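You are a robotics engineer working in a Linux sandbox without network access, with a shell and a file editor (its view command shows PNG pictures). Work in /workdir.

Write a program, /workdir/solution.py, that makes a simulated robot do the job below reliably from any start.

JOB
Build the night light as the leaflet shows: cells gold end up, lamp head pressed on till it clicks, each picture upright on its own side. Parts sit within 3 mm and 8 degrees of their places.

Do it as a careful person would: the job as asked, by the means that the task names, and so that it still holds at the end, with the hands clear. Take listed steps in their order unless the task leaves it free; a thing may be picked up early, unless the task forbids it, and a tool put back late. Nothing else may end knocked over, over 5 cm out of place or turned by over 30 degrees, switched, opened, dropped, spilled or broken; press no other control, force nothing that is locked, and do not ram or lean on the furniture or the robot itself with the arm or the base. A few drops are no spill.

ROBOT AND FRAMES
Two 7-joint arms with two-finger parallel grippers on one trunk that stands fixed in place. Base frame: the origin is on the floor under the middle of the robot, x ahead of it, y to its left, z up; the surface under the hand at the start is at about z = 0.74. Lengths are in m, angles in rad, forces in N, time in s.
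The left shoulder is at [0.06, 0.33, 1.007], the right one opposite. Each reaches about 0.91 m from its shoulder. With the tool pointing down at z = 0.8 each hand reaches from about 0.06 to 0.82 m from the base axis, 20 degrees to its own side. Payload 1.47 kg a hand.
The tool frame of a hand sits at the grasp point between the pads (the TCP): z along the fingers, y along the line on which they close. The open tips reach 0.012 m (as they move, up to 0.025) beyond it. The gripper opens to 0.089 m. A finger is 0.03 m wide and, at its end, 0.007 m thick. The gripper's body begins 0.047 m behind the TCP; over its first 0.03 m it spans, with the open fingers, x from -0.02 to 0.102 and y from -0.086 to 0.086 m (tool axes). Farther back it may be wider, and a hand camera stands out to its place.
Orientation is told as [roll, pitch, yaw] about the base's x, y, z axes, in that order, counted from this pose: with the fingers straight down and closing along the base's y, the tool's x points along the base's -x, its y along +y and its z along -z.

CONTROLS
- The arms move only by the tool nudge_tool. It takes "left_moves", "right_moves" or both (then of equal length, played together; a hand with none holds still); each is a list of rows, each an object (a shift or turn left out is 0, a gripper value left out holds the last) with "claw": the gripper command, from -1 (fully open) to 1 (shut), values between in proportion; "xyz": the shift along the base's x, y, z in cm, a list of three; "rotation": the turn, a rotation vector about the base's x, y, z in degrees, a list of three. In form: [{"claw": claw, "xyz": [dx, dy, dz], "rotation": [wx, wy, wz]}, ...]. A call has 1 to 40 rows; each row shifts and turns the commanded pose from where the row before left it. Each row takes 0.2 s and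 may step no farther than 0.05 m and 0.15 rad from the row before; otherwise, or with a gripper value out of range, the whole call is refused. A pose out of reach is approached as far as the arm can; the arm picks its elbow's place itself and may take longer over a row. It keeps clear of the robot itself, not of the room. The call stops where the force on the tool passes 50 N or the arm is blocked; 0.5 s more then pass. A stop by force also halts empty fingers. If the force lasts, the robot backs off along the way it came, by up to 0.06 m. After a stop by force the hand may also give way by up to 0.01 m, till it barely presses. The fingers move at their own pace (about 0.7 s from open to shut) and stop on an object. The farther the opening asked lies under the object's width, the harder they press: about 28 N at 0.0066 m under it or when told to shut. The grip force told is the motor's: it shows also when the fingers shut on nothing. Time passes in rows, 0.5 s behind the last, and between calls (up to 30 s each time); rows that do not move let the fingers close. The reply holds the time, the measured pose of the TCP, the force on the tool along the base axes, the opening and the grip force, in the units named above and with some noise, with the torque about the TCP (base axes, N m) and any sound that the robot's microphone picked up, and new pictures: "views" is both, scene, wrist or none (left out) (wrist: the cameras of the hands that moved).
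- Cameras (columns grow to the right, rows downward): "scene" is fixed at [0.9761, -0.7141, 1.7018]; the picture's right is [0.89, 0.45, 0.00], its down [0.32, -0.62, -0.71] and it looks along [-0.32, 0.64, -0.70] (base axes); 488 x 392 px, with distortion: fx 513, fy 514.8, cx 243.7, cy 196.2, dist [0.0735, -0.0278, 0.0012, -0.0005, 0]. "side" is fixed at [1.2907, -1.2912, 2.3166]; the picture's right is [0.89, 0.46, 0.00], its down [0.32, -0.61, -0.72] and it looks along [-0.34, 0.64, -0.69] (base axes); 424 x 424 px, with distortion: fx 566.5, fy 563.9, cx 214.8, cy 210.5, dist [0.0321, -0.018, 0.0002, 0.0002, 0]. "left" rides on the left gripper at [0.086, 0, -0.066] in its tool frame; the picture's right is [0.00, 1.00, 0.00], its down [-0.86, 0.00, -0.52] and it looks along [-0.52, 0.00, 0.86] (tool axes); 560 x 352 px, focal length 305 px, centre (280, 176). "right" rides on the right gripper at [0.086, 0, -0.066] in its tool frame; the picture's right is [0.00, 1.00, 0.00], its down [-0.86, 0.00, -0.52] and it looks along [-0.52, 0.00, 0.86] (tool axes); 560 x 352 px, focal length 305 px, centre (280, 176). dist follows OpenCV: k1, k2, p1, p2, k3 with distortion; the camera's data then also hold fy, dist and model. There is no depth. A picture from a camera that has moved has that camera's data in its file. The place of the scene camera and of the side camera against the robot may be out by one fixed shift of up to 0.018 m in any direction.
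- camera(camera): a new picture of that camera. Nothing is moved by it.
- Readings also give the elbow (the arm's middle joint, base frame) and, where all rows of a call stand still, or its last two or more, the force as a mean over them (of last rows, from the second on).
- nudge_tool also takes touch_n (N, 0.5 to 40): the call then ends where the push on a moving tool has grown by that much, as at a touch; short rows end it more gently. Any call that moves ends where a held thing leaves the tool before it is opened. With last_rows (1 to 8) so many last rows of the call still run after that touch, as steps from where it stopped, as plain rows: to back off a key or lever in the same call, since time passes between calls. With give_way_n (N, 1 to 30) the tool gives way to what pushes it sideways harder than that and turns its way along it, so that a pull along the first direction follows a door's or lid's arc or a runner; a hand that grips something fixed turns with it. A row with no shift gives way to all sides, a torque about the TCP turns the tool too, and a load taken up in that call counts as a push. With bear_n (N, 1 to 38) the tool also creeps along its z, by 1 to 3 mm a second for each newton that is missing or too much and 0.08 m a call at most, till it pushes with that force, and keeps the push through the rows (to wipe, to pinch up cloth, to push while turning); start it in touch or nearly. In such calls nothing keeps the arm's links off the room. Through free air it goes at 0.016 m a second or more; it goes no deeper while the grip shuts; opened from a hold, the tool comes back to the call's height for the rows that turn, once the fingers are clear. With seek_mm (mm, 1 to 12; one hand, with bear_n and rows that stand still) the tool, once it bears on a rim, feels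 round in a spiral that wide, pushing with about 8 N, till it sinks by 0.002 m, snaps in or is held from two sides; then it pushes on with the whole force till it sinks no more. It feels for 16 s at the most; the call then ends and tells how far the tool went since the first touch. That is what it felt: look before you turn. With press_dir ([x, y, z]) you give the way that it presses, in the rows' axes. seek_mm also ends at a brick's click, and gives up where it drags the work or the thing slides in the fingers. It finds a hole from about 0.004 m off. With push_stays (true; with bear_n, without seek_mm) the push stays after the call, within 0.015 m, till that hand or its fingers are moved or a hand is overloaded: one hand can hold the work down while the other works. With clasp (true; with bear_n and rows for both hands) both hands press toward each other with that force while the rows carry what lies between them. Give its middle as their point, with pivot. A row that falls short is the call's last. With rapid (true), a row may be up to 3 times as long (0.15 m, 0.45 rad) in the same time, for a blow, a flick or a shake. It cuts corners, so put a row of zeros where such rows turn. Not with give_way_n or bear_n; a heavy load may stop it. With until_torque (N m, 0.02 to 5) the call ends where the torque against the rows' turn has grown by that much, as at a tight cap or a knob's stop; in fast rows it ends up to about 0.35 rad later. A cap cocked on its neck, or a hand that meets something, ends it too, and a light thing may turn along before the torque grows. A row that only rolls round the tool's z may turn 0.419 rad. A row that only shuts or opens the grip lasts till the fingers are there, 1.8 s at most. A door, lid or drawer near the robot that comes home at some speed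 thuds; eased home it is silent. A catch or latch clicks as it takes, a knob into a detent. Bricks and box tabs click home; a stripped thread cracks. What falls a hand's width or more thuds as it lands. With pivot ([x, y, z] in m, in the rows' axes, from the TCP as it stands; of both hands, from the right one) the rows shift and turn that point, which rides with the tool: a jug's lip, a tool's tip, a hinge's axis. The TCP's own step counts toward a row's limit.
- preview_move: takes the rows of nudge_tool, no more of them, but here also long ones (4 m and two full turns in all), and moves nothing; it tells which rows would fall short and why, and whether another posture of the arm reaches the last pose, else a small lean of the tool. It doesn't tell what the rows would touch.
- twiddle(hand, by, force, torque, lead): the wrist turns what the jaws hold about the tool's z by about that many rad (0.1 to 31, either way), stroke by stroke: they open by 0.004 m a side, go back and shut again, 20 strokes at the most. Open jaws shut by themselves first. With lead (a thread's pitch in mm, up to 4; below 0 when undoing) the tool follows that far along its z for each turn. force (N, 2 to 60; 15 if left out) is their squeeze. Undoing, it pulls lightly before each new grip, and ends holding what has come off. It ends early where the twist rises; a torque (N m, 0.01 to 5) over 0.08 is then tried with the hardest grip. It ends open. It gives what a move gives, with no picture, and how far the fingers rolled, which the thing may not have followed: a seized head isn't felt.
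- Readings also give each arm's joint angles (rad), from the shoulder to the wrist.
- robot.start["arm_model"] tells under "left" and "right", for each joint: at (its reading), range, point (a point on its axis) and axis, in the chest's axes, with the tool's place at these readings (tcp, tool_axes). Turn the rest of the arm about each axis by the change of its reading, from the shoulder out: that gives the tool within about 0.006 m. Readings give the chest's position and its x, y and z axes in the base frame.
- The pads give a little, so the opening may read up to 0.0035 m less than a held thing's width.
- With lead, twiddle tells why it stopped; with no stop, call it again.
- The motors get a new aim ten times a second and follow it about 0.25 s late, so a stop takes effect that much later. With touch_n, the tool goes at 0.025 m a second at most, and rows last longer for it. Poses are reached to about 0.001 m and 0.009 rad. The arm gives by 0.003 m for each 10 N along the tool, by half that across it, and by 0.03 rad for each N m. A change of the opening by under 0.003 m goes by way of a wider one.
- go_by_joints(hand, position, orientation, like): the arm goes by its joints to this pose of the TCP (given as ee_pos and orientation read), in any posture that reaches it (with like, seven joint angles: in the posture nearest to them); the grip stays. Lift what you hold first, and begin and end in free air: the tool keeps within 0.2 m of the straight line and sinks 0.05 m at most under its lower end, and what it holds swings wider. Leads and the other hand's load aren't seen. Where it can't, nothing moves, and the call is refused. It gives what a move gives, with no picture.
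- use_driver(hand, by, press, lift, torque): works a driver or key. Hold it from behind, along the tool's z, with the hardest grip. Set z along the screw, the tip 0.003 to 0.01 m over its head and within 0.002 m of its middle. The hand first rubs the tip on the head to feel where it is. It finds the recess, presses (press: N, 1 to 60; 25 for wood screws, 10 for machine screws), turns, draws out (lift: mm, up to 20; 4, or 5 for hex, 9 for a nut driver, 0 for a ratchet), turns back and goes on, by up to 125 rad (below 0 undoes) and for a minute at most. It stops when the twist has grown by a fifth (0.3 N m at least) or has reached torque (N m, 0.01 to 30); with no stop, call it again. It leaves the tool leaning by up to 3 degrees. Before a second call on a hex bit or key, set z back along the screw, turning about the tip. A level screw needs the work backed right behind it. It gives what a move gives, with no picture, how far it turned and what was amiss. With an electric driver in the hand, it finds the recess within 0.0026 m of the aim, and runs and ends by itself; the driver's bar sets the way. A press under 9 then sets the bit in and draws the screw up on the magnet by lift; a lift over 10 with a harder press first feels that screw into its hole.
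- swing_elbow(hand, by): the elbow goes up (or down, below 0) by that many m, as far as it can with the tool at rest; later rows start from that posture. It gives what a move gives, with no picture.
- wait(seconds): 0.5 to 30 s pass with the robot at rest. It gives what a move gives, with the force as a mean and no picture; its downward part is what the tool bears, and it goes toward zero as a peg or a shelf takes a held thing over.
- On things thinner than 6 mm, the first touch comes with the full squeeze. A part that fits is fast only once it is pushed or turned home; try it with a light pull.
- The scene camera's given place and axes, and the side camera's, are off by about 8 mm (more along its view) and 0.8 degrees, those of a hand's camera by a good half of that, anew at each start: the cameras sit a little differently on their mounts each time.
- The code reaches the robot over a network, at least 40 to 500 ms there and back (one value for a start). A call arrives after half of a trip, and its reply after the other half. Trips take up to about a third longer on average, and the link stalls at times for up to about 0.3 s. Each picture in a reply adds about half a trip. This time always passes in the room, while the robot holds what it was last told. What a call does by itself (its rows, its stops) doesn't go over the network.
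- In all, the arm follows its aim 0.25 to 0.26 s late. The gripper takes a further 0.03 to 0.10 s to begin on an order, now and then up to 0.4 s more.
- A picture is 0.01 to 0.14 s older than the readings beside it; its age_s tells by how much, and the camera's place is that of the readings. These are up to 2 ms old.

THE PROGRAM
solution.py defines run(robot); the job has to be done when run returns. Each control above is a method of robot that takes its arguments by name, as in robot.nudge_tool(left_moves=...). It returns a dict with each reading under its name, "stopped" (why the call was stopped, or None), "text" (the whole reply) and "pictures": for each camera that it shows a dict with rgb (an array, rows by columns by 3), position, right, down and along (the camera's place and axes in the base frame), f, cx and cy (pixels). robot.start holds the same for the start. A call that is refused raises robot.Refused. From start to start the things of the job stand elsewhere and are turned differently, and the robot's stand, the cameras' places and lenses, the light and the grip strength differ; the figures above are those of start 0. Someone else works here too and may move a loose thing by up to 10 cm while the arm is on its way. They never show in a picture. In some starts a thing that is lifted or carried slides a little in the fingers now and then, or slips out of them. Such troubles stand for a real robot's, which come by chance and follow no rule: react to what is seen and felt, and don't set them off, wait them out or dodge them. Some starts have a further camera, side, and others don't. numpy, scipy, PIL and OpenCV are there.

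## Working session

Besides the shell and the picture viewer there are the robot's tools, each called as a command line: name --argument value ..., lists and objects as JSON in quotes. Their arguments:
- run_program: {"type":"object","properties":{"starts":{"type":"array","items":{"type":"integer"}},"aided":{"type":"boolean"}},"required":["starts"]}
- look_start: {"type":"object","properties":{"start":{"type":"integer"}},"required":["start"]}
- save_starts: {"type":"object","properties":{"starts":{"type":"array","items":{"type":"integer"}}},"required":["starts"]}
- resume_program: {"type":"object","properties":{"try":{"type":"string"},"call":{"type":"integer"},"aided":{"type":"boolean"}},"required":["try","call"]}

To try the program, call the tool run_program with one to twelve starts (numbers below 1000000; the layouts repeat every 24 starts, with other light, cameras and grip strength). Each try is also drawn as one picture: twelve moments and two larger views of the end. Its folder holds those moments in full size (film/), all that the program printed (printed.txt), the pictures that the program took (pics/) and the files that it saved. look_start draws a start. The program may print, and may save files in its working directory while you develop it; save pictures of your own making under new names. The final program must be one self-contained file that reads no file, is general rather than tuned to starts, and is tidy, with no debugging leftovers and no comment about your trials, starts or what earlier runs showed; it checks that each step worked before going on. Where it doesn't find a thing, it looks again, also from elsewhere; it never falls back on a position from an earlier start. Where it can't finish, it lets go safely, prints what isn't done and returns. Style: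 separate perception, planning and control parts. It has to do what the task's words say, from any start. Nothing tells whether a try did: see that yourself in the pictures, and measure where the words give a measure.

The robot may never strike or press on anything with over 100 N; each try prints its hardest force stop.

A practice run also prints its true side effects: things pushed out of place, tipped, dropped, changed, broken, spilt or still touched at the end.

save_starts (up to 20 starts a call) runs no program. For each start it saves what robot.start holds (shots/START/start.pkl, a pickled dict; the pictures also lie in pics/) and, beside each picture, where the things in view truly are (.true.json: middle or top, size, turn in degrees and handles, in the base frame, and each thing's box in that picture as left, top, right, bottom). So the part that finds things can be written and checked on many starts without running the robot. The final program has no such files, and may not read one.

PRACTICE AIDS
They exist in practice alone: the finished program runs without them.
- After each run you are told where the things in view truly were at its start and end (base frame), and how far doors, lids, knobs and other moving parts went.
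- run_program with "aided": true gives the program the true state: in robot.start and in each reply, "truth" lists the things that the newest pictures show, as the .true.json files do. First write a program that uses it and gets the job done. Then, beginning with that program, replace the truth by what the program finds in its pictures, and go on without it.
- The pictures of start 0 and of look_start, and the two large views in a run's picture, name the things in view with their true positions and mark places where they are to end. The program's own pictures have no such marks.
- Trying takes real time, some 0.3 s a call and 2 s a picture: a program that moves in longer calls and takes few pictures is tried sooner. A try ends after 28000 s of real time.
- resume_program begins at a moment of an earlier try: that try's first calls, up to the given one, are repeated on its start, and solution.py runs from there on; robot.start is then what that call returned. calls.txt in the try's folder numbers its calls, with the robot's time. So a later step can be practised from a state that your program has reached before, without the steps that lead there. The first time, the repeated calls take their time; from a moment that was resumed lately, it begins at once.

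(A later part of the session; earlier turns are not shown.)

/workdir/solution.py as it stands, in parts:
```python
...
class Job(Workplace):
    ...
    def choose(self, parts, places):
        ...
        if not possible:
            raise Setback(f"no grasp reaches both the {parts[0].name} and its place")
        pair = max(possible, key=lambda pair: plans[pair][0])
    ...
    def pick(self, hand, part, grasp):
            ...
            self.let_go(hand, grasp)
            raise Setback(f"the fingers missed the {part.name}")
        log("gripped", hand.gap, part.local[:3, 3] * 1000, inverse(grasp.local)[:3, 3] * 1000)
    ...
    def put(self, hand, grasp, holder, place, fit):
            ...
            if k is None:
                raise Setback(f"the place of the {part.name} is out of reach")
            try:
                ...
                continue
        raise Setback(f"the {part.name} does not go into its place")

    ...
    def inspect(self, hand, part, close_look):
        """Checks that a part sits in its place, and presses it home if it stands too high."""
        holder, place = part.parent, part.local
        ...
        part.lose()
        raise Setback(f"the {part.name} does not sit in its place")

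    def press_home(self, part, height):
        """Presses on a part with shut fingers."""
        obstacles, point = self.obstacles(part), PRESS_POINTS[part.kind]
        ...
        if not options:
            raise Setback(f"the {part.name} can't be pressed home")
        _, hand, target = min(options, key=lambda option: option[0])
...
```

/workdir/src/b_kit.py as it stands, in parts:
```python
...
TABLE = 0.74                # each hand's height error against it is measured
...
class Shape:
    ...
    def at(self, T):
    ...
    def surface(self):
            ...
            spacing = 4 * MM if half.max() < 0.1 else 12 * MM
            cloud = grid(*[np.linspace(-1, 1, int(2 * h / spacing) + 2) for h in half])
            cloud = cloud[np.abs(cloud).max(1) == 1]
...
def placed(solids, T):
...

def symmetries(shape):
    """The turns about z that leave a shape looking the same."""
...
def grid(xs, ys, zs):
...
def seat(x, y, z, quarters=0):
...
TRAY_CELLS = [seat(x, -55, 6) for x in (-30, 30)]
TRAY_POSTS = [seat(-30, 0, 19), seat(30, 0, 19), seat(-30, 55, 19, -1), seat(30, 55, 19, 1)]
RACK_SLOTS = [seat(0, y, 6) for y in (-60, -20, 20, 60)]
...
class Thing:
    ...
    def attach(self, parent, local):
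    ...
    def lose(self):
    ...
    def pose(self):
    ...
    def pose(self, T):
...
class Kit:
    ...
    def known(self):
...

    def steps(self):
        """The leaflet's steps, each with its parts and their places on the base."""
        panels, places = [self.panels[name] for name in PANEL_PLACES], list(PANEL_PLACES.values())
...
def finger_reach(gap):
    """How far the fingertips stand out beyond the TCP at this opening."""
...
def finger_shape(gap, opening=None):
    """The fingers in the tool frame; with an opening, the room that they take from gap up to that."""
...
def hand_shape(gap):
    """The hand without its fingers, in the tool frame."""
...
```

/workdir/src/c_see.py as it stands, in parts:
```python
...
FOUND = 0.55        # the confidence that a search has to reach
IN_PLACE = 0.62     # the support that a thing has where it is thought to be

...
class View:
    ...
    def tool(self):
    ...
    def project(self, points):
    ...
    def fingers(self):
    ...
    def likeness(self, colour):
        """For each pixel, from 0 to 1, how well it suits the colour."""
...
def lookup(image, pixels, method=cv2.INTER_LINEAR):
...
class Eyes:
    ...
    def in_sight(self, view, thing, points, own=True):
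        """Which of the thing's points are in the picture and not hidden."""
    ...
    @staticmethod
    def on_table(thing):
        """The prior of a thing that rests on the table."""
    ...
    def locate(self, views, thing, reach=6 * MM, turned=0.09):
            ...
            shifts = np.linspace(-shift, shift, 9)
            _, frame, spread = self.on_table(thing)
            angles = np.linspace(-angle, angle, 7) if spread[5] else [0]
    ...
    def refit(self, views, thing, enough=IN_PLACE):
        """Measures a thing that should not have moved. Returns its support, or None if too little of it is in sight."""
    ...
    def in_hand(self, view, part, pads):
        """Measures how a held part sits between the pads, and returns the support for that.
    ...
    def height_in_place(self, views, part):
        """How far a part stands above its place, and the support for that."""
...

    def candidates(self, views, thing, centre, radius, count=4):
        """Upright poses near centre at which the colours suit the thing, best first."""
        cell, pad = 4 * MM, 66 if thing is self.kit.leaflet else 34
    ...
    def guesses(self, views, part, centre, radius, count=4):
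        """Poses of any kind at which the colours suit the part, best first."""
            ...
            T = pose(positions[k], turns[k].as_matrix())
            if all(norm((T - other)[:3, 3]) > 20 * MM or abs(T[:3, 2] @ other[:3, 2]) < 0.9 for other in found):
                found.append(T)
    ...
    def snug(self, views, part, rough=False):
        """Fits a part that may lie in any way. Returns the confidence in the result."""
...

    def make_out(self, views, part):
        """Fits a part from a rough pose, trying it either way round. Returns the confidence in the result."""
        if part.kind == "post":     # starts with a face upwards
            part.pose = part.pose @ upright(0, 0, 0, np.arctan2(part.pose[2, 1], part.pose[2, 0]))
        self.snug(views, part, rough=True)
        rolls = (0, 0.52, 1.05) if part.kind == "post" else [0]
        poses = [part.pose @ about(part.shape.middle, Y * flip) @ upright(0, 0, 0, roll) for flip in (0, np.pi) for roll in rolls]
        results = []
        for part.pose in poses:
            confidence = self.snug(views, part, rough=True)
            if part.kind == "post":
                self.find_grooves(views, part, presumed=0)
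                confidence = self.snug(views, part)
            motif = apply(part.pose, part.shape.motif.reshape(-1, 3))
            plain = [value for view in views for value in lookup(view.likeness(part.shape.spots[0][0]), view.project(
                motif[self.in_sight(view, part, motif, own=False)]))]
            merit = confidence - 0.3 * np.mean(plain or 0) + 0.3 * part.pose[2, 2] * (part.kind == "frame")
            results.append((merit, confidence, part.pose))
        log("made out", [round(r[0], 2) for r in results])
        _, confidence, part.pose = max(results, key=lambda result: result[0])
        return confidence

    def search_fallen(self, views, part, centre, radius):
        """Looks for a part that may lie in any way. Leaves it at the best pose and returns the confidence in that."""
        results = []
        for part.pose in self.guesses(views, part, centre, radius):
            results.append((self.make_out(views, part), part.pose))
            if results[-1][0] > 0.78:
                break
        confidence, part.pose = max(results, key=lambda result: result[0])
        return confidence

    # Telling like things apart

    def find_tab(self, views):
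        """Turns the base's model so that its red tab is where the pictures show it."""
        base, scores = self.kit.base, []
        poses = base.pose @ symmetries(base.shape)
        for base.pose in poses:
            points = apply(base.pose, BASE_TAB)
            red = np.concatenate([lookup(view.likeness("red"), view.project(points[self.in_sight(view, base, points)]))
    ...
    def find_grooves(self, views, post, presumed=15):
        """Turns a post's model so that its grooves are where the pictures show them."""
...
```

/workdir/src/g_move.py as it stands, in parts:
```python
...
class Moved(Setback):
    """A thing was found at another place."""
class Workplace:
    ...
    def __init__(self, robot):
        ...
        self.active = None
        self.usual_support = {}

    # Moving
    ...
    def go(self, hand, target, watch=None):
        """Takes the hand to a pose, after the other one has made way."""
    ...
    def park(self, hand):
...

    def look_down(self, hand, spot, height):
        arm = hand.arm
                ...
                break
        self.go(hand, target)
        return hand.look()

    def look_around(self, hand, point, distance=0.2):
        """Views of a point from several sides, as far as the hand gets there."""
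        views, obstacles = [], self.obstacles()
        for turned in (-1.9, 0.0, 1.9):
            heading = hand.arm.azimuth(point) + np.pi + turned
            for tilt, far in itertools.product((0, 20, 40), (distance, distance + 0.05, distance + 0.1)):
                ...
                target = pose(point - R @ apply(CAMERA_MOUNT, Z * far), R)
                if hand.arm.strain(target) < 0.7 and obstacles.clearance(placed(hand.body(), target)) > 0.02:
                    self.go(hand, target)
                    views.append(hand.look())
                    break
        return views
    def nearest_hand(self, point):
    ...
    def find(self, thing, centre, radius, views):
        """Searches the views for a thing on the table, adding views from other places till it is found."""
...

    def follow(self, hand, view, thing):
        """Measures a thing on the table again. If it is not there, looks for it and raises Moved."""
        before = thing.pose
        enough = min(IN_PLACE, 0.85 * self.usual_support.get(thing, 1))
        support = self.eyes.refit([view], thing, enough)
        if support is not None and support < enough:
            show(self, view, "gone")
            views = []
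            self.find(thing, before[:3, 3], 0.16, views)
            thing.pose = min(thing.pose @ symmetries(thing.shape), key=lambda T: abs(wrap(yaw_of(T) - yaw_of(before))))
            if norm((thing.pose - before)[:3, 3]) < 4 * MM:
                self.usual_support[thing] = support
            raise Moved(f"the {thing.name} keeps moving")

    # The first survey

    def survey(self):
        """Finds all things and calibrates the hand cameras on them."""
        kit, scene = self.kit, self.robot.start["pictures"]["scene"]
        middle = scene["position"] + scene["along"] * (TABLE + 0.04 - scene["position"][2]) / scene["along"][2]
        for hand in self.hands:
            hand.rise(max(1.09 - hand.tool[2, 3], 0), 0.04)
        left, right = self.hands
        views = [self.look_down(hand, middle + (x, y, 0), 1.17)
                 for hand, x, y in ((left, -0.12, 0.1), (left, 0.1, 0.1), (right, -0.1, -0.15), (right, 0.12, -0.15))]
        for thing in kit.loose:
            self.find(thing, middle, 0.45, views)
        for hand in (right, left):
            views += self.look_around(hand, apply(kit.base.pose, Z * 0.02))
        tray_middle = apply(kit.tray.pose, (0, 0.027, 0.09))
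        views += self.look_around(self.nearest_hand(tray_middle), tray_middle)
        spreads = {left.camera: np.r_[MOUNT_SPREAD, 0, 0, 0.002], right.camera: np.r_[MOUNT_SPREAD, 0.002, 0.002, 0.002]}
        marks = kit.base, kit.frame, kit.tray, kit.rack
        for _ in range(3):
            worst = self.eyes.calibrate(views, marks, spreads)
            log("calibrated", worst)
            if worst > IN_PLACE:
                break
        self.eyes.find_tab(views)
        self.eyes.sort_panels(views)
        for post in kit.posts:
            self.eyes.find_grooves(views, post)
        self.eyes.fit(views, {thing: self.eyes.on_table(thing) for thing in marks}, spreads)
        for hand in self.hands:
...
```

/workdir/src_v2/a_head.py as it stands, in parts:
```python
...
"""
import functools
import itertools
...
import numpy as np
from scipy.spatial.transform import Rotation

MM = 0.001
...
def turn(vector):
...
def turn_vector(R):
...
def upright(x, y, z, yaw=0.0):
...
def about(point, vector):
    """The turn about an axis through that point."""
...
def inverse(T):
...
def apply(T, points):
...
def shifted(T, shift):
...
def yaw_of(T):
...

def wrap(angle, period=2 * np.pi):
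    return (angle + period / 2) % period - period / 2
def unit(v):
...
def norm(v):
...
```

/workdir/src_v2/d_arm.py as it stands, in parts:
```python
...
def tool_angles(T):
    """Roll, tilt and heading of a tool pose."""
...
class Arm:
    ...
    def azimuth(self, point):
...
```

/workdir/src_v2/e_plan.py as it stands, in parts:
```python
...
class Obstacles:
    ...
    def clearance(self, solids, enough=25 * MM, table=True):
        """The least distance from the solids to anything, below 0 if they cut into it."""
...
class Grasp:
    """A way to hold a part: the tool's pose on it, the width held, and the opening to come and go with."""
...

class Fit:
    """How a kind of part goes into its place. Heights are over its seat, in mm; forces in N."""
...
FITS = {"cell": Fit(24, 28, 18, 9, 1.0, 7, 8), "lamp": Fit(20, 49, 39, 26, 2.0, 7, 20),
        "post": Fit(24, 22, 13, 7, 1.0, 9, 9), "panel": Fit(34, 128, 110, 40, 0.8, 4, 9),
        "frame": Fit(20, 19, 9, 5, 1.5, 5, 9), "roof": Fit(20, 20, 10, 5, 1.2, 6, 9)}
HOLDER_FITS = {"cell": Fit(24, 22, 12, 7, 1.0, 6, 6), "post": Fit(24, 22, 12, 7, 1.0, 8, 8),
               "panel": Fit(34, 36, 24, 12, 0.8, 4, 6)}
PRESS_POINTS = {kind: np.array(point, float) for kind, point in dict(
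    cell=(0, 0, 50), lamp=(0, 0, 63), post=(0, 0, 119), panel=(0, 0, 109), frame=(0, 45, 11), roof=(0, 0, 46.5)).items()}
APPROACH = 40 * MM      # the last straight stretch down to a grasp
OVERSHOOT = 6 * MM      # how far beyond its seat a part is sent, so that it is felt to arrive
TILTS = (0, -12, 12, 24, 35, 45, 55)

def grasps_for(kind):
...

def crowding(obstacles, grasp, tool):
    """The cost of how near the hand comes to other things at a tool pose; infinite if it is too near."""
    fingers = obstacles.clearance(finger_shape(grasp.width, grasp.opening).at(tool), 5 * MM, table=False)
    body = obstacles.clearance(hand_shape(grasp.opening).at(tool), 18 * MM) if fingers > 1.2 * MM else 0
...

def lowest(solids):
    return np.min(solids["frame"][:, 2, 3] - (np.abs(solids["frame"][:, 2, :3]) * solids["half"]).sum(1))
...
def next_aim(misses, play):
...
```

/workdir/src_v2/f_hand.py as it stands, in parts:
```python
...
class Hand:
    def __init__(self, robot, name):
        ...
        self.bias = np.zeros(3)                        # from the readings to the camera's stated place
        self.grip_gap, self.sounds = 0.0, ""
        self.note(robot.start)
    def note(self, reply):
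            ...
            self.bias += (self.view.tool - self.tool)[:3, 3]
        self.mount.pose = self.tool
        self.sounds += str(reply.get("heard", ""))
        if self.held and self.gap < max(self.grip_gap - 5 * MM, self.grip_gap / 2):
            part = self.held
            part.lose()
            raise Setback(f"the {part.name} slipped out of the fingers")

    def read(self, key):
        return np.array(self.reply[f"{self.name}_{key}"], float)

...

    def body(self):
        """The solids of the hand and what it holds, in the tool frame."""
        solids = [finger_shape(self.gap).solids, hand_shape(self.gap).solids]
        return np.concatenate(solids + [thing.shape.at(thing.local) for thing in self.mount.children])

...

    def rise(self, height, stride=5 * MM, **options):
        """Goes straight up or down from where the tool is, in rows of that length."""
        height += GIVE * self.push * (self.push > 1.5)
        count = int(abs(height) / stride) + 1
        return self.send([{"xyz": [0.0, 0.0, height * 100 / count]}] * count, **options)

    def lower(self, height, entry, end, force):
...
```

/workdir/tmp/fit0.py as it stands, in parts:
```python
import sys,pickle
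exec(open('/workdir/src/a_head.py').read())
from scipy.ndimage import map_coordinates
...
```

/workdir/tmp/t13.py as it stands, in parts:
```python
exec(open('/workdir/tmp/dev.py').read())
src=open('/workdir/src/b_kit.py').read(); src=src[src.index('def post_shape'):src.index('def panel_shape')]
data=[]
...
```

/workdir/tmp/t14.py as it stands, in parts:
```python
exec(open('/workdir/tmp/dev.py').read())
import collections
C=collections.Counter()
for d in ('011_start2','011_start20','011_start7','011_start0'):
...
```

View /workdir/tmp/m.png

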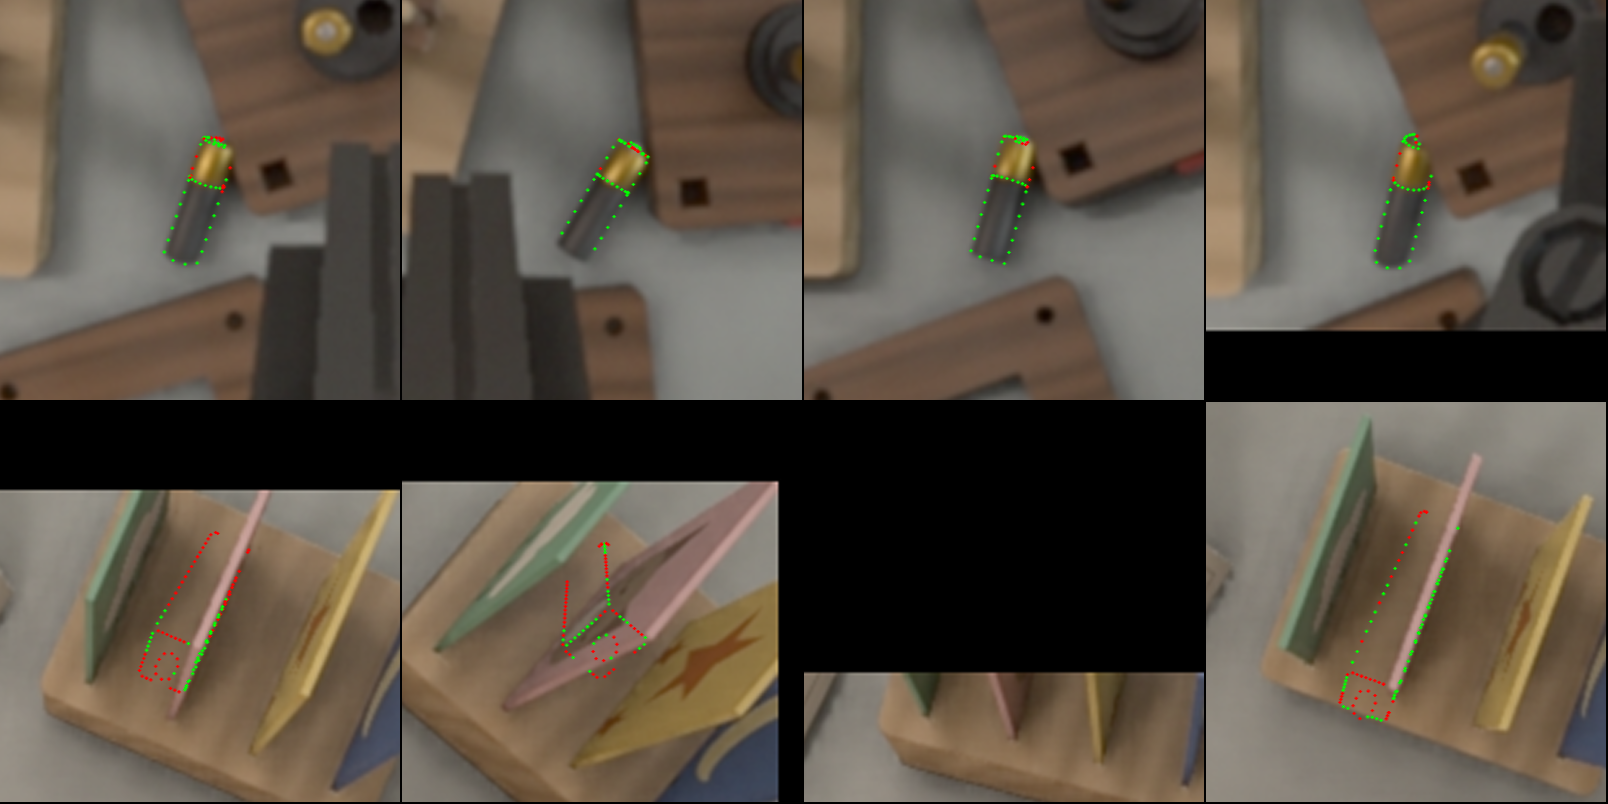

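```bash
cd /workdir && python3 - <<'E'
s=open('src/b_kit.py').read()
s=s.replace('''    def steps(self):
        """The leaflet's steps''','''    def places_of(self, part):
        """The vacant places that suit a part, on the base and in its holder, each as the holder and a pose on that."""
        places = [(self.base, T) for parts, places in self.steps() for other, T in zip(parts, places) if other.name == part.name]
        places += {"cell": [(self.tray, T) for T in TRAY_CELLS], "panel": [(self.rack, T) for T in RACK_SLOTS],
                   "post": [(self.tray, T @ seat(0, 0, 0, k)) for T in TRAY_POSTS for k in range(4)]}.get(part.kind, [])
        return [(holder, T) for holder, T in places
                if all(other is part or norm((other.local - T)[:3, 3]) > 0.5 * MM for other in holder.children)]

    def missing(self):
        """For each step that is not done, the parts that are not on the base."""
        steps = [[part for part in parts if part.parent is not self.base] for parts, _ in self.steps()]
        return [parts for parts in steps if parts]

    def steps(self):
        """The leaflet's steps''')
open('src/b_kit.py','w').write(s)

s=open('src/c_see.py').read()
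s=s.replace('''IN_PLACE = 0.62 ''','''MADE_OUT = 0.66     # the same for a part that may lie in any way
IN_PLACE = 0.62 ''')
s=s.replace('radius, count=4):\n        """Poses of any','radius, count=8):\n        """Poses of any')
s=s.replace("if all(norm((T - other)[:3, 3]) > 20 * MM or abs(T[:3, 2] @ other[:3, 2]) < 0.9 for other in found):",
            "if all(norm((T - other)[:3, 3]) > 25 * MM or k2 == len(found) - 1 and abs(T[:3, 2] @ other[:3, 2]) < 0.8\n                   for k2, other in enumerate(found)):") if 0 else s
a=s.index('    def make_out'); b=s.index('    # Telling like things apart')
s=s[:a]+'''    def make_out(self, views, part):
        """Fits a part from a near pose, trying it either way round. Returns the confidence in the result."""
        rolls, results = (0, 0.52, 1.05) if part.kind == "post" else [0], []
        poses = [part.pose @ about(part.shape.middle, Y * flip) @ upright(0, 0, 0, roll) for flip in (0, np.pi) for roll in rolls]
        for part.pose in poses:
            confidence = self.snug(views, part, rough=True)
            if part.kind == "post":
                self.find_grooves(views, part, presumed=0)
                confidence = self.snug(views, part)
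            motif = apply(part.pose, part.shape.motif)
            plain = [value for view in views for value in lookup(view.likeness(part.shape.spots[0][0]), view.project(
                motif[self.in_sight(view, part, motif, own=False)]))]
            merit = confidence - 0.3 * np.mean(plain or 0) + 0.3 * part.pose[2, 2] * (part.kind == "frame")
            results.append((merit, confidence, part.pose))
        log("made out", [round(r[0], 2) for r in results])
        _, confidence, part.pose = max(results, key=lambda result: result[0])
        return confidence

    def search_fallen(self, views, part, centre, radius):
        """Poses at which a part that may lie in any way seems to be, best first."""
        results = []
        for part.pose in self.guesses(views, part, centre, radius):
            if part.kind == "post":
                part.pose = x_upwards(part.pose)
            confidence = self.snug(views, part, rough=True)
            results.append((self.make_out(views, part) if confidence > 0.42 else confidence, part.pose))
            log("fallen", part.middle, part.pose[:3, 2], confidence, results[-1][0])
            if results[-1][0] > 0.76:
                break
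        part.attach(None, None)
        return [T for confidence, T in sorted(results, key=lambda result: -result[0]) if confidence > 0.5]

    def settle(self, part):
        """Puts a part's model exactly into the place, or flat on the table, where it nearly is."""
        if not part.shape.period:
            part.pose = x_upwards(part.pose)
        options = [(holder, place @ turned) for holder, place in self.kit.places_of(part) for turned in symmetries(part.shape)]
        for up in np.vstack([np.eye(3), -np.eye(3)]) @ part.pose[:3, :3].T:
            if up[2] > 0.9:
                level = about(part.middle, np.cross(up, Z)) @ part.pose
                options.append((None, on_table(part.shape, level)))
        surface = part.shape.surface
        for holder, local in options:
            if norm(apply(holder.pose @ local if holder else local, surface) - apply(part.pose, surface)).max() < 3 * MM + 0.1 * MM * 0:
                part.attach(holder, local)
                return

'''+s[b:]
s=s.replace(" + 0.1 * MM * 0:"," + slack:").replace('''        surface = part.shape.surface
        for holder, local in options:
''','''        surface = part.shape.surface
        for holder, local in options:
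            slack = 0.13 * part.shape.solids["half"][0, 0] * (holder is not None and not part.shape.period)
''') if 0 else s.replace(" + 0.1 * MM * 0:",":")
s=s.replace('''        for holder, local in options:
            if norm(apply(holder.pose @ local if holder else local, surface) - apply(part.pose, surface)).max() < 3 * MM:
''','''        for holder, local in options:
            apart = apply(holder.pose @ local if holder else local, points) - apply(part.pose, points)
            if norm(apart).max() < 3 * MM:
''').replace("        surface = part.shape.surface\n        for holder","        points = part.shape.surface * ((1, 1, 1) if part.shape.period else (0, 0, 1))\n        for holder")
s=s.replace("self.on_table(","self.resting(").replace("def on_table(thing)","def resting(thing)")
open('src/c_see.py','w').write(s)

s=open('src/a_head.py').read()
s=s.replace('''def wrap(angle''','''def x_upwards(T):
    """The pose turned about its own z till its x points up as far as it can."""
    return T @ upright(0, 0, 0, np.arctan2(T[2, 1], T[2, 0]))


def wrap(angle''')
open('src/a_head.py','w').write(s)
s=open('src/b_kit.py').read()
s=s.replace('''def symmetries(shape):''','''def on_table(shape, T):
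    """The pose raised or lowered till the shape touches the table."""
    return shifted(T, Z * (TABLE - apply(T, shape.surface)[:, 2].min()))


def symmetries(shape):''')
s=s.replace("np.linspace(-1, 1, int(2 * h / spacing) + 2)","np.linspace(-1, 1, 2 * int(h / spacing) + 3)")
open('src/b_kit.py','w').write(s)

s=open('src/e_plan.py').read()
s=s.replace('''def crowding(obstacles, grasp, tool):
    """The cost of how near the hand comes to other things at a tool pose; infinite if it is too near."""
''','''def side_grasp(z, bite, width, play, heading, tilt, cost, short=0):
    """A grasp from the side in which the fingers end that far beyond the part's axis, so that it may lie on the table."""
    lean, side = np.cos(np.radians(tilt)), np.sign(tilt)
    offset = FINGER * np.clip(2 * lean, -1, 1)
    point = turn(Z * np.radians(heading)) @ (-side * (bite - FINGER * abs(lean) + offset * lean), 0, z)
    grasp = Grasp(point, 0, width, play, heading, tilt, side * offset, short=short)
    grasp.cost = 1 + cost + ((abs(tilt) - 50) / 40) ** 2
    return grasp


def side_grasps_for(kind):
    tilts = [side * tilt for tilt in (45, 55, 65, 90) for side in (1, -1)]
    if kind == "cell":
        return [side_grasp(z, 6, 14, play, 0, tilt, abs(z - 40) / 50 + 1 / play)
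                for z in (40, 32, 20, 10) for play in (5, 2.5) for tilt in tilts]
    if kind == "lamp":
        return [side_grasp(z, 14, 46, 6, 0, tilt, abs(z - 40) / 50) for z in (40, 25) for tilt in tilts + [-135, 135]]
    if kind == "post":
        return [side_grasp(z, 8, 18, play, heading, tilt, abs(z - 80) / 60 + 1 / play) for z in (100, 80, 60, 35, 12)
                for play in (5, 2.5) for heading in (0, 90, 180, 270) for tilt in tilts]
    if kind == "panel":
        return [side_grasp(z, bite, 84, 3, 90, tilt, abs(z - 100) / 60 + 1 / bite, 28 + abs(tilt) / 5)
                for z in (100, 80, 55, 25) for bite in (1.8, 6) for tilt in tilts]
    return []


def way_up(tool):
    """The direction nearest to straight up that leaves what is between the fingers there."""
    return unit(Z - tool[:3, 1] * tool[2, 1])


def crowding(obstacles, grasp, tool):
    """The cost of how near the hand comes to other things at a tool pose; infinite if it is too near."""
    if abs(tool[2, 1]) > 0.7 or lowest(finger_shape(grasp.width).at(tool)) < TABLE - 0.8 * MM:
        return np.inf
''')
s=s.replace('''TILTS = (0,''','''FINGER = 15.5           # half a finger's width, in mm
TILTS = (0,''')
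s=s.replace('''def lowest(solids):''','''def free_spots(obstacles, area, radius, count=5):
    """Points of the area (a convex outline on the table) with at least that much room around them, the roomiest first."""
    low, high = area.min(0), area.max(0)
    spots = grid(np.arange(low[0], high[0], 0.015), np.arange(low[1], high[1], 0.015), [TABLE])
    inside = np.array([cv2.pointPolygonTest(area, tuple(spot[:2]), True) for spot in spots])
    room = np.minimum(cKDTree(obstacles.points[:, :2]).query(spots[:, :2])[0], 2 * inside)
    found = []
    for k in np.argsort(-room):
        if room[k] > radius and all(norm(spots[k] - other) > 0.06 for other in found):
            found.append(spots[k])
    return found[:count]


def lowest(solids):''')
open('src/e_plan.py','w').write(s)
s=open('src/a_head.py').read()
s=s.replace("from scipy.spatial.transform","from scipy.spatial import cKDTree\nfrom scipy.spatial.transform")
open('src/a_head.py','w').write(s)

s=open('src/f_hand.py').read()
s=s.replace('''        self.mount.pose = self.tool
        self.sounds += str(reply.get("heard", ""))
        if self.held and self.gap < max(self.grip_gap - 5 * MM, self.grip_gap / 2):
            part = self.held
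            part.lose()
            raise Setback(f"the {part.name} slipped out of the fingers")
''','''        self.sounds += str(reply.get("heard", ""))
        part, before = self.held, self.mount.pose
        self.mount.pose = self.tool
        if part and self.gap < max(self.grip_gap - 5 * MM, self.grip_gap / 2):
            part.pose = shifted(part.pose, (before - self.tool)[:3, 3] * 0.6)
            part.lose()
            raise Setback(f"the {part.name} slipped out of the fingers")
''')
s=s.replace('''    def rise(self, height, stride=5 * MM, **options):
        """Goes straight up or down from where the tool is, in rows of that length."""
        height += GIVE * self.push * (self.push > 1.5)
        count = int(abs(height) / stride) + 1
        return self.send([{"xyz": [0.0, 0.0, height * 100 / count]}] * count, **options)
''','''    def rise(self, height, stride=5 * MM, up=Z, **options):
        """Goes straight up or down from where the tool is, in rows of that length."""
        shift = up * height + Z * GIVE * self.push * (self.push > 1.5)
        count = int(norm(shift) / stride) + 1
        return self.send([{"xyz": (shift * 100 / count).tolist()}] * count, **options)
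''')
open('src/f_hand.py','w').write(s)

s=open('src/g_move.py').read().replace("eyes.on_table(","eyes.resting(")
s=s.replace('''        self.usual_support = {}
''','''        self.usual_support = {}     # for things that are hard to see
        self.area = None            # the outline of a part of the table
''')
s=s.replace('''        self.go(hand, target)
        return hand.look()
''','''        return self.look_from(hand, target)
''')
s=s.replace('''    def look_down(self, hand, spot, height):''','''    def look_from(self, hand, target):
        self.go(hand, target)
        if not hand.held:
            hand.set_opening(FULL_OPENING)
        return hand.look()

    def look_down(self, hand, spot, height):''')
s=s.replace('''        views, obstacles = [], self.obstacles()
''','''        views, obstacles = [], self.obstacles()
        body = hand.body(None if hand.held else FULL_OPENING)
''')
s=s.replace('''obstacles.clearance(placed(hand.body(), target)) > 0.02:
                    self.go(hand, target)
                    views.append(hand.look())
''','''obstacles.clearance(placed(body, target)) > 0.02:
                    views.append(self.look_from(hand, target))
''')
a=s.index('    def follow('); b=s.index('    # The first survey')
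s=s[:a]+'''    def follow(self, hand, view, thing):
        """Measures a thing on the table again. If it is not there, looks for it and raises Moved."""
        before, middle = thing.pose, thing.middle
        enough = min(IN_PLACE, 0.85 * self.usual_support.get(thing, 1))
        support = self.eyes.refit([view], thing, enough)
        if support is None or support >= enough:
            return
        show(self, view, "gone")
        if thing in self.kit.parts:
            thing.lose()
            self.recover(thing)
        else:
            self.find(thing, middle, 0.16, [])
            thing.pose = min(thing.pose @ symmetries(thing.shape), key=lambda T: abs(wrap(yaw_of(T) - yaw_of(before))))
        if norm(thing.middle - middle) < 4 * MM:
            self.usual_support[thing] = support
        raise Moved(f"the {thing.name} keeps moving")

    def examine(self, part, views=()):
        """Measures a part from close by, in whatever pose it has. Says whether it is there; if not, it counts as lost."""
        views = list(views) + self.look_around(self.nearest_hand(part.middle), part.middle)
        part.attach(None, part.pose)
        confidence = self.eyes.make_out(views, part)
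        log("examined", part.name, confidence, part.middle, part.pose[:3, 2])
        if confidence > MADE_OUT:
            self.eyes.settle(part)
            log("settled", part.parent and part.parent.name, part.middle, part.pose[:3, 2])
        for view in views[-3:]: show(self, view, "examined")
        if confidence <= MADE_OUT:
            part.lose()
        return confidence > MADE_OUT

    def check_others(self, views, spot):
        """Measures again what a part that fell at that spot may have knocked."""
        for thing in self.kit.known():
            if thing.pose is None or thing is self.kit.leaflet or norm((thing.middle - spot)[:2]) > 0.25:
                continue
            if thing in (self.kit.base, self.kit.tray, self.kit.rack):
                self.eyes.refit(views, thing, 0.5)
            else:
                support, count = self.eyes.support(views, thing)
                log("other", thing.name, support, count)
                if support < 0.5 and count > 80:
                    self.examine(thing, views)

    def recover(self, part):
        """Looks for a lost part, first where it was last seen and then all around."""
        centre, views = apply(part.last_seen, part.shape.middle) * (1, 1, 0) + Z * TABLE, []
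        for x, y in ((0, 0), (-0.1, 0.1), (-0.1, -0.1), (0.1, -0.1), (0.1, 0.1), (0, 0.25), (0, -0.25)):
            spot, first = centre + (x, y, 0), not views
            new = self.look_around(self.nearest_hand(spot), spot, 0.34)
            views += new + [self.look_down(self.nearest_hand(spot), spot, 1.13)]
            for view in views[-len(new) - 1:]: show(self, view, "lost")
            if first:
                self.check_others(views, centre)
            for part.pose in self.eyes.search_fallen(views, part, spot, 0.24)[:2]:
                if self.examine(part, views[-4:]):
                    return
        part.last_seen = pose(centre)
        raise Setback(f"the {part.name} was not found")

'''+s[b:]
s+='''        feet = [apply(thing.pose, thing.shape.surface) for thing in kit.loose if thing is not kit.leaflet]
        feet.append(apply(kit.leaflet.pose, grid((-0.2, 0.2), [0], [0])))
        self.area = cv2.convexHull(np.float32(np.vstack(feet)[:, :2]))[:, 0]
'''
open('src/g_move.py','w').write(s)
s=open('src/f_hand.py').read()
s=s.replace('''    def body(self):
        """The solids of the hand and what it holds, in the tool frame."""
        solids = [finger_shape(self.gap).solids, hand_shape(self.gap).solids]
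''','''    def body(self, gap=None):
        """The solids of the hand and what it holds, in the tool frame."""
        solids = [finger_shape(gap or self.gap).solids, hand_shape(gap or self.gap).solids]
''')
open('src/f_hand.py','w').write(s)
E
cat > src/h_job.py <<'E'

# ----------------------------------------------------------------------------
# Control: the job
# ----------------------------------------------------------------------------

class Job(Workplace):

    # Deciding what to do next

    def fit_for(self, part, holder):
        return (FITS if holder is self.kit.base else HOLDER_FITS)[part.kind]

    def stance(self, hand, obstacles, grasp, part, holder, poses, affordable=np.inf):
        """Of the poses on a holder (or on the table) the best to bring a part to with a grasp: its cost and index."""
        if holder is None:
            return best_stance(hand.arm, obstacles, grasp, poses, APPROACH, affordable)
        short = grasp.short * (holder is self.kit.base)
        return best_stance(hand.arm, obstacles, grasp, shifted(holder.pose @ poses, Z * short),
                           self.fit_for(part, holder).hover - short, affordable)

    def plan(self, part, grasps, goals):
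        """The cheapest way to bring a part to one of the goals, each a holder, poses on that and a cost.

        Returns the cost and a Move, or None for that.
        """
        obstacles, best, turns = self.obstacles(part), (np.inf, None), symmetries(part.shape)
        for grasp, hand in itertools.product(sorted(grasps, key=lambda grasp: grasp.cost), self.hands):
            cost = grasp.cost + 0.08 * (hand is not self.active)
            pick, k = best_stance(hand.arm, obstacles, grasp, part.pose @ turns, APPROACH, best[0] - cost)
            for holder, poses, extra in goals if k is not None else ():
                put, n = self.stance(hand, obstacles, grasp, part, holder, poses, best[0] - cost - pick - extra)
                if cost + pick + put + extra < best[0]:
                    best = cost + pick + put + extra, Move(part, turns[k], hand, grasp, holder, poses[n])
        return best

    def plan_fitting(self, part, place):
        goals = [(self.kit.base, place @ symmetries(part.shape), 0)]
        cost, move = self.plan(part, grasps_for(part.kind), goals)
        if move is None and part.parent is None and part.kind in ("post", "panel"):
            return self.plan(part, side_grasps_for(part.kind), goals)
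        return cost, move

    def stopovers(self, part):
        """Goals at which a part can be set down to be gripped anew."""
        shape, obstacles, turns = part.shape, self.obstacles(part), symmetries(part.shape)
        goals = [(holder, place @ turns, 0.5) for holder, place in self.kit.places_of(part) if holder is not self.kit.base]
        extent = shape.surface - shape.middle
        if part.kind not in ("post", "panel"):
            yaws = np.array([upright(0, 0, 0, yaw) for yaw in np.arange(24) * np.pi / 12])
            for spot in free_spots(obstacles, self.area, norm(extent[:, :2]).max() + 0.02):
                goals.append((None, shifted(yaws, spot), 2 * abs(self.distance(spot) - 0.5)))
        if part.kind not in ("frame", "roof"):
            rolls = [0] if not shape.period else (1, 3) if part.kind == "panel" else range(4)
            for spot in free_spots(obstacles, self.area, norm(extent).max() + 0.008):
                outwards = self.nearest_hand(spot).arm.azimuth(spot)
                for aside in (0, -0.6, 0.6, -1.2, 1.2):     # its top towards the arm, which then grips it easily
                    lying = pose(spot, turn(Z * (outwards + aside)) @ turn(-Y * np.pi / 2))
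                    poses = [on_table(shape, lying @ seat(0, 0, 0, k) @ pose(-shape.middle)) for k in (rolls if shape.period else (0, 2))]
                    goals.append((None, np.array(poses), 4 + abs(aside) + 4 * abs(self.distance(spot) - 0.55)))
        return goals

    def distance(self, point):
        return min(norm((point - hand.arm.shoulder)[:2]) for hand in self.hands)

    def choose(self, parts):
        """Shares out a step's places among its parts and takes the hardest pair first; a stopover if none can be done."""
        places = [[T for holder, T in self.kit.places_of(part) if holder is self.kit.base] for part in parts]
        plans = [[self.plan_fitting(part, T) for T in own] for part, own in zip(parts, places)]
        shares = itertools.permutations(range(len(parts))) if len(places[0]) > 1 else [[0] * len(parts)]
        share = min(([plans[i][j] for i, j in enumerate(order)] for order in shares),
                    key=lambda chosen: sum(min(cost, 20) for cost, _ in chosen))
        stuck = [part for part, (_, move) in zip(parts, share) if move is None]
        for part in stuck:
            cost, move = self.plan(part, grasps_for(part.kind) + side_grasps_for(part.kind), self.stopovers(part))
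            if move and (move.holder is None or move.holder is not part.parent or norm((move.place - part.local)[:3, 3]) > MM):
                log("cost", cost)
                return move
        if len(stuck) == len(parts):
            raise Setback(f"no grasp reaches both the {parts[0].name} and its place")
        cost, move = max((plan for plan in share if plan[1]), key=lambda plan: plan[0] + 10 * (plan[1].part.parent is None))
        log("cost", cost)
        return move

    # Handling a part

    def pick(self, hand, part, grasp):
        tips, up = Z * finger_reach(grasp.width), way_up(part.pose @ grasp.local)
        self.go(hand, shifted(part.pose @ grasp.local, up * APPROACH), watch=part.root)
        hand.set_opening(grasp.opening)
        view = hand.look()
        self.follow(hand, view, part.root)
        show(self, view, "pick")
        target = part.pose @ grasp.local
        hand.trim(shifted(target, up * APPROACH), tips, min(1.2 * MM, (grasp.opening - grasp.width) / 6))
        hand.rise((target - hand.tool)[:3, 3] @ up, up=up, touch_n=4)
        reached = hand.tool[2, 3] < target[2, 3] + 4 * MM
        if reached:
            hand.trim(target, tips, 1.0 * MM)
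        if not (reached and hand.grip(part, grasp.width)):
            self.let_go(hand, grasp)
            part.lose()
            raise Setback(f"the fingers missed the {part.name}")
        log("gripped", hand.gap, part.local[:3, 3] * 1000, inverse(grasp.local)[:3, 3] * 1000)
        hand.rise(FITS[part.kind].lift, up=up)
        self.measure_held(hand, hand.look())

    def measure_held(self, hand, view):
        part = hand.held
        before = part.pose
        support = self.eyes.in_hand(view, part, hand.pads)
        log("in hand", (inverse(before) @ part.pose)[:3, 3] * 1000, np.degrees(turn_vector((inverse(before) @ part.pose)[:3, :3])), support)
        show(self, view, "held")

    def let_go(self, hand, grasp):
        hand.release(grasp.opening)
        hand.rise(APPROACH, 8 * MM, up=way_up(hand.tool))

    def deliver(self, hand, grasp, holder, place):
        """Brings the held part to a place of a holder, or to a pose on the table, and checks that it is there."""
        part = hand.held
        if holder:
            height = self.put(hand, grasp, holder, place)
            self.inspect(hand, part, abs(height) < 4 * MM)
            return
        self.go(hand, shifted(place @ inverse(part.local), Z * 0.025))
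        self.measure_held(hand, hand.look())
        hand.trim(shifted(place @ inverse(part.local), Z * 0.025), part.local[:3, 3], 2 * MM)
        hand.rise(-0.025 - OVERSHOOT, 1.5 * MM, touch_n=2)
        self.let_go(hand, grasp)
        part.pose = place
        self.examine(part)

    def put(self, hand, grasp, holder, place):
        """Brings the held part into a place of a holder and lets go of it. Returns how far it stood too high."""
        part, poses, misses = hand.held, place @ symmetries(hand.held.shape), []
        for _ in range(4):
            _, k = self.stance(hand, self.obstacles(), grasp, part, holder, poses)
            if k is None:
                raise Setback(f"the place of the {part.name} is out of reach")
            try:
                hover = shifted(holder.pose @ poses[k] @ inverse(part.local), Z * self.fit_for(part, holder).hover)
                self.go(hand, hover, watch=holder)
                while len(misses) < 9:
                    height = self.insert(hand, grasp.short * (holder is self.kit.base), holder, poses[k], misses)
                    if height is not None:
                        self.let_go(hand, grasp)
                        part.attach(holder, poses[k])
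                        return height
                break
            except Moved:
                continue
        raise Setback(f"the {part.name} does not go into its place")

    def insert(self, hand, short, holder, place, misses):
        """One try from above, down to short of the seat. Returns how far the part ended over that, or None if it met the rim."""
        part, view = hand.held, hand.look()
        self.follow(hand, view, holder)
        self.measure_held(hand, view)
        fit, seated = self.fit_for(part, holder), holder.pose @ place

        def error():
            return (part.pose - seated)[:3, 3]

        aim = next_aim(misses, fit.play) + Z * fit.hover
        hand.trim(shifted(seated @ inverse(part.local), aim), part.local[:3, 3])
        log("  aim", aim * 1000, error() * 1000, np.degrees(turn_vector(part.pose[:3, :3] @ seated[:3, :3].T)))
        hand.lower(error()[2], fit.entry, short or -OVERSHOOT, fit.touch)
        log("  down", error() * 1000, hand.push)
        if fit.entry - fit.safe > error()[2] > short + 3 * MM:
            hand.lower(error()[2], fit.entry, short or -OVERSHOOT, fit.force)
            log("  more", error() * 1000, hand.push)
        landed = error()
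        if landed[2] < fit.entry - fit.safe and not short:
            hand.ease()
            self.measure_held(hand, hand.look())
            log("  seen", error() * 1000)
        if error()[2] < fit.entry - fit.safe:
            return error()[2] - short
        log("  MISS")
        misses.append(landed)
        hand.rise(fit.hover - error()[2])
        return None

    def inspect(self, hand, part, close_look):
        """Checks that a part sits in its place, and presses it home if it stands too high."""
        holder, place = part.parent, part.local
        views = [hand.look()] if close_look else []
        for _ in range(4):
            part.local = place
            views = views or self.look_around(hand, apply(part.pose, PRESS_POINTS[part.kind] * MM))
            self.eyes.refit(views, holder)
            height, support = self.eyes.height_in_place(views, part)
            log("placed", height * 1000, support, len(views))
            for view in views[:2]: show(self, view, "after")
            if support > IN_PLACE and height < 2 * MM:
                part.local = place
                return
            if not close_look:
                if support < IN_PLACE:
                    break
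                self.press_home(part, height)
            views, close_look = [], False
        part.lose()
        raise Setback(f"the {part.name} does not sit in its place")

    def press_home(self, part, height):
        """Presses on a part with shut fingers."""
        obstacles, point = self.obstacles(part), PRESS_POINTS[part.kind]
        poses = part.pose @ symmetries(part.shape)
        poses = poses[poses[:, 2] @ np.r_[point * MM, 1] > np.max(poses[:, 2] @ np.r_[point * MM, 1]) - MM]
        options = []
        for tilt, heading, hand in itertools.product((0, 12, 24, 35), (0, 90, 180, 270), self.hands):
            grasp = Grasp(point, 0, 0, 0, heading, tilt)
            cost, k = best_stance(hand.arm, obstacles, grasp, poses, 0.02, np.inf)
            if k is not None:
                options.append((cost + grasp.cost + 0.1 * (hand is not self.active), hand, poses[k] @ grasp.local))
        if not options:
            raise Setback(f"the {part.name} can't be pressed home")
        _, hand, target = min(options, key=lambda option: option[0])
        hand.set_opening(0)
        self.go(hand, shifted(target, Z * 0.02))
        hand.rise(-0.045 - height, 1.5 * MM, touch_n=FITS[part.kind].force + 8)
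        hand.rise(0.03)

    def set_aside(self, hand, grasp):
        """Sets the held part down wherever that can be done."""
        part, obstacles, options = hand.held, self.obstacles(), []
        for holder, poses, extra in self.stopovers(part):
            cost, k = self.stance(hand, obstacles, grasp, part, holder, poses)
            if k is not None:
                options.append((cost + extra, holder, poses[k]))
        if not options:
            raise Setback(f"there is no place to set the {part.name} down")
        self.deliver(hand, grasp, *min(options, key=lambda option: option[0])[1:])

    # The whole job

    def advance(self):
        """Makes the next move."""
        for hand in self.hands:
            if hand.held:
                self.set_aside(hand, hand.grasp)
        for part in self.kit.parts:
            if part.pose is None:
                self.recover(part)
        if self.kit.missing():
            part, turned, hand, grasp, holder, place = self.choose(self.kit.missing()[0])
            log("==", part.name, hand.name, np.degrees(tool_angles(grasp.local)), grasp.width, holder and holder.name, place[:3, 3], place[:3, 2])
            part.pose, hand.grasp = part.pose @ turned, grasp
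            self.pick(hand, part, grasp)
            self.deliver(hand, grasp, holder, place)
            truth_log(self, part.name)

    def build(self):
        """Works through the leaflet till it is done or the moves stop bringing it further."""
        self.survey()
        fewest, moves = len(self.kit.parts), 0
        while self.kit.missing():
            left = sum(map(len, self.kit.missing()))
            fewest, moves = min(fewest, left), 1 if left < fewest else moves + 1
            try:
                self.advance()
            except Setback as setback:
                log("SETBACK", setback)
                if moves >= 9:
                    raise
            if moves > 12:
                raise Setback("the moves bring it no further")
        for hand in self.hands:
            self.park(hand)
E
python3 - <<'E'
s=open('/workdir/src/e_plan.py').read()
s=s.replace('''class Fit:''','''Move = collections.namedtuple("Move", "part turned hand grasp holder place")


class Fit:''')
open('/workdir/src/e_plan.py','w').write(s)
s=open('/workdir/src/a_head.py').read().replace("import functools","import collections\nimport functools"); open('/workdir/src/a_head.py','w').write(s)
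s=open('/workdir/src/f_hand.py').read().replace('self.grip_gap, self.sounds = 0.0, ""','self.grasp, self.grip_gap, self.sounds = None, 0.0, ""'); open('/workdir/src/f_hand.py','w').write(s)
s=open('/workdir/src/h_job.py').read()
s=s.replace('''            rolls = [0] if not shape.period else (1, 3) if part.kind == "panel" else range(4)
''','''            rolls = {"panel": (1, 3), "post": range(4)}.get(part.kind, (0, 2))
''').replace("(rolls if shape.period else (0, 2))","rolls")
open('/workdir/src/h_job.py','w').write(s)
E
(python3 tmp/dry.py 19 2 & python3 tmp/dry.py 13 23; wait)
```

```text
13 19s 253 83 views8/3 ceL24:1.2 ceL0:0.8 laL0:0.0 poL-12:0.2 poL0:0.1 poL0:0.1 poL0:0.0 stL0:0.1 clL0:0.0 moL0:0.1 caL0:0.0 toL0:0.3 roL0:0.0
19 22s 250 82 views8/5 ceL-12:0.3 ceL0:0.5 laR0:0.1 poR12:0.1 poR0:0.1 poR12:0.1 poR0:0.0 clR30e:2.4 stR12e:1.0 caR22e:1.3 moR12:0.2 toR0:0.0 roR0:0.0
23 20s 258 83 views6/5 ceL-12:0.4 ceL0:0.5 laL0:0.0 poL24:0.6 poL12:0.2 poL12:0.1 poL0:0.0 clR24:0.7 stR12:0.2 caR0:0.1 moR0:0.1 toR0:0.1 roR0:0.0
2 20s 260 85 views8/5 ceL-12:0.2 ceL-12:0.5 laL0:0.0 poL0:0.1 poL0:0.1 poL0:0.0 poL0:0.0 clL24:0.7 stR12:0.2 caR24:0.7 moR0:0.0 toR0:0.0 roR0:0.0
```

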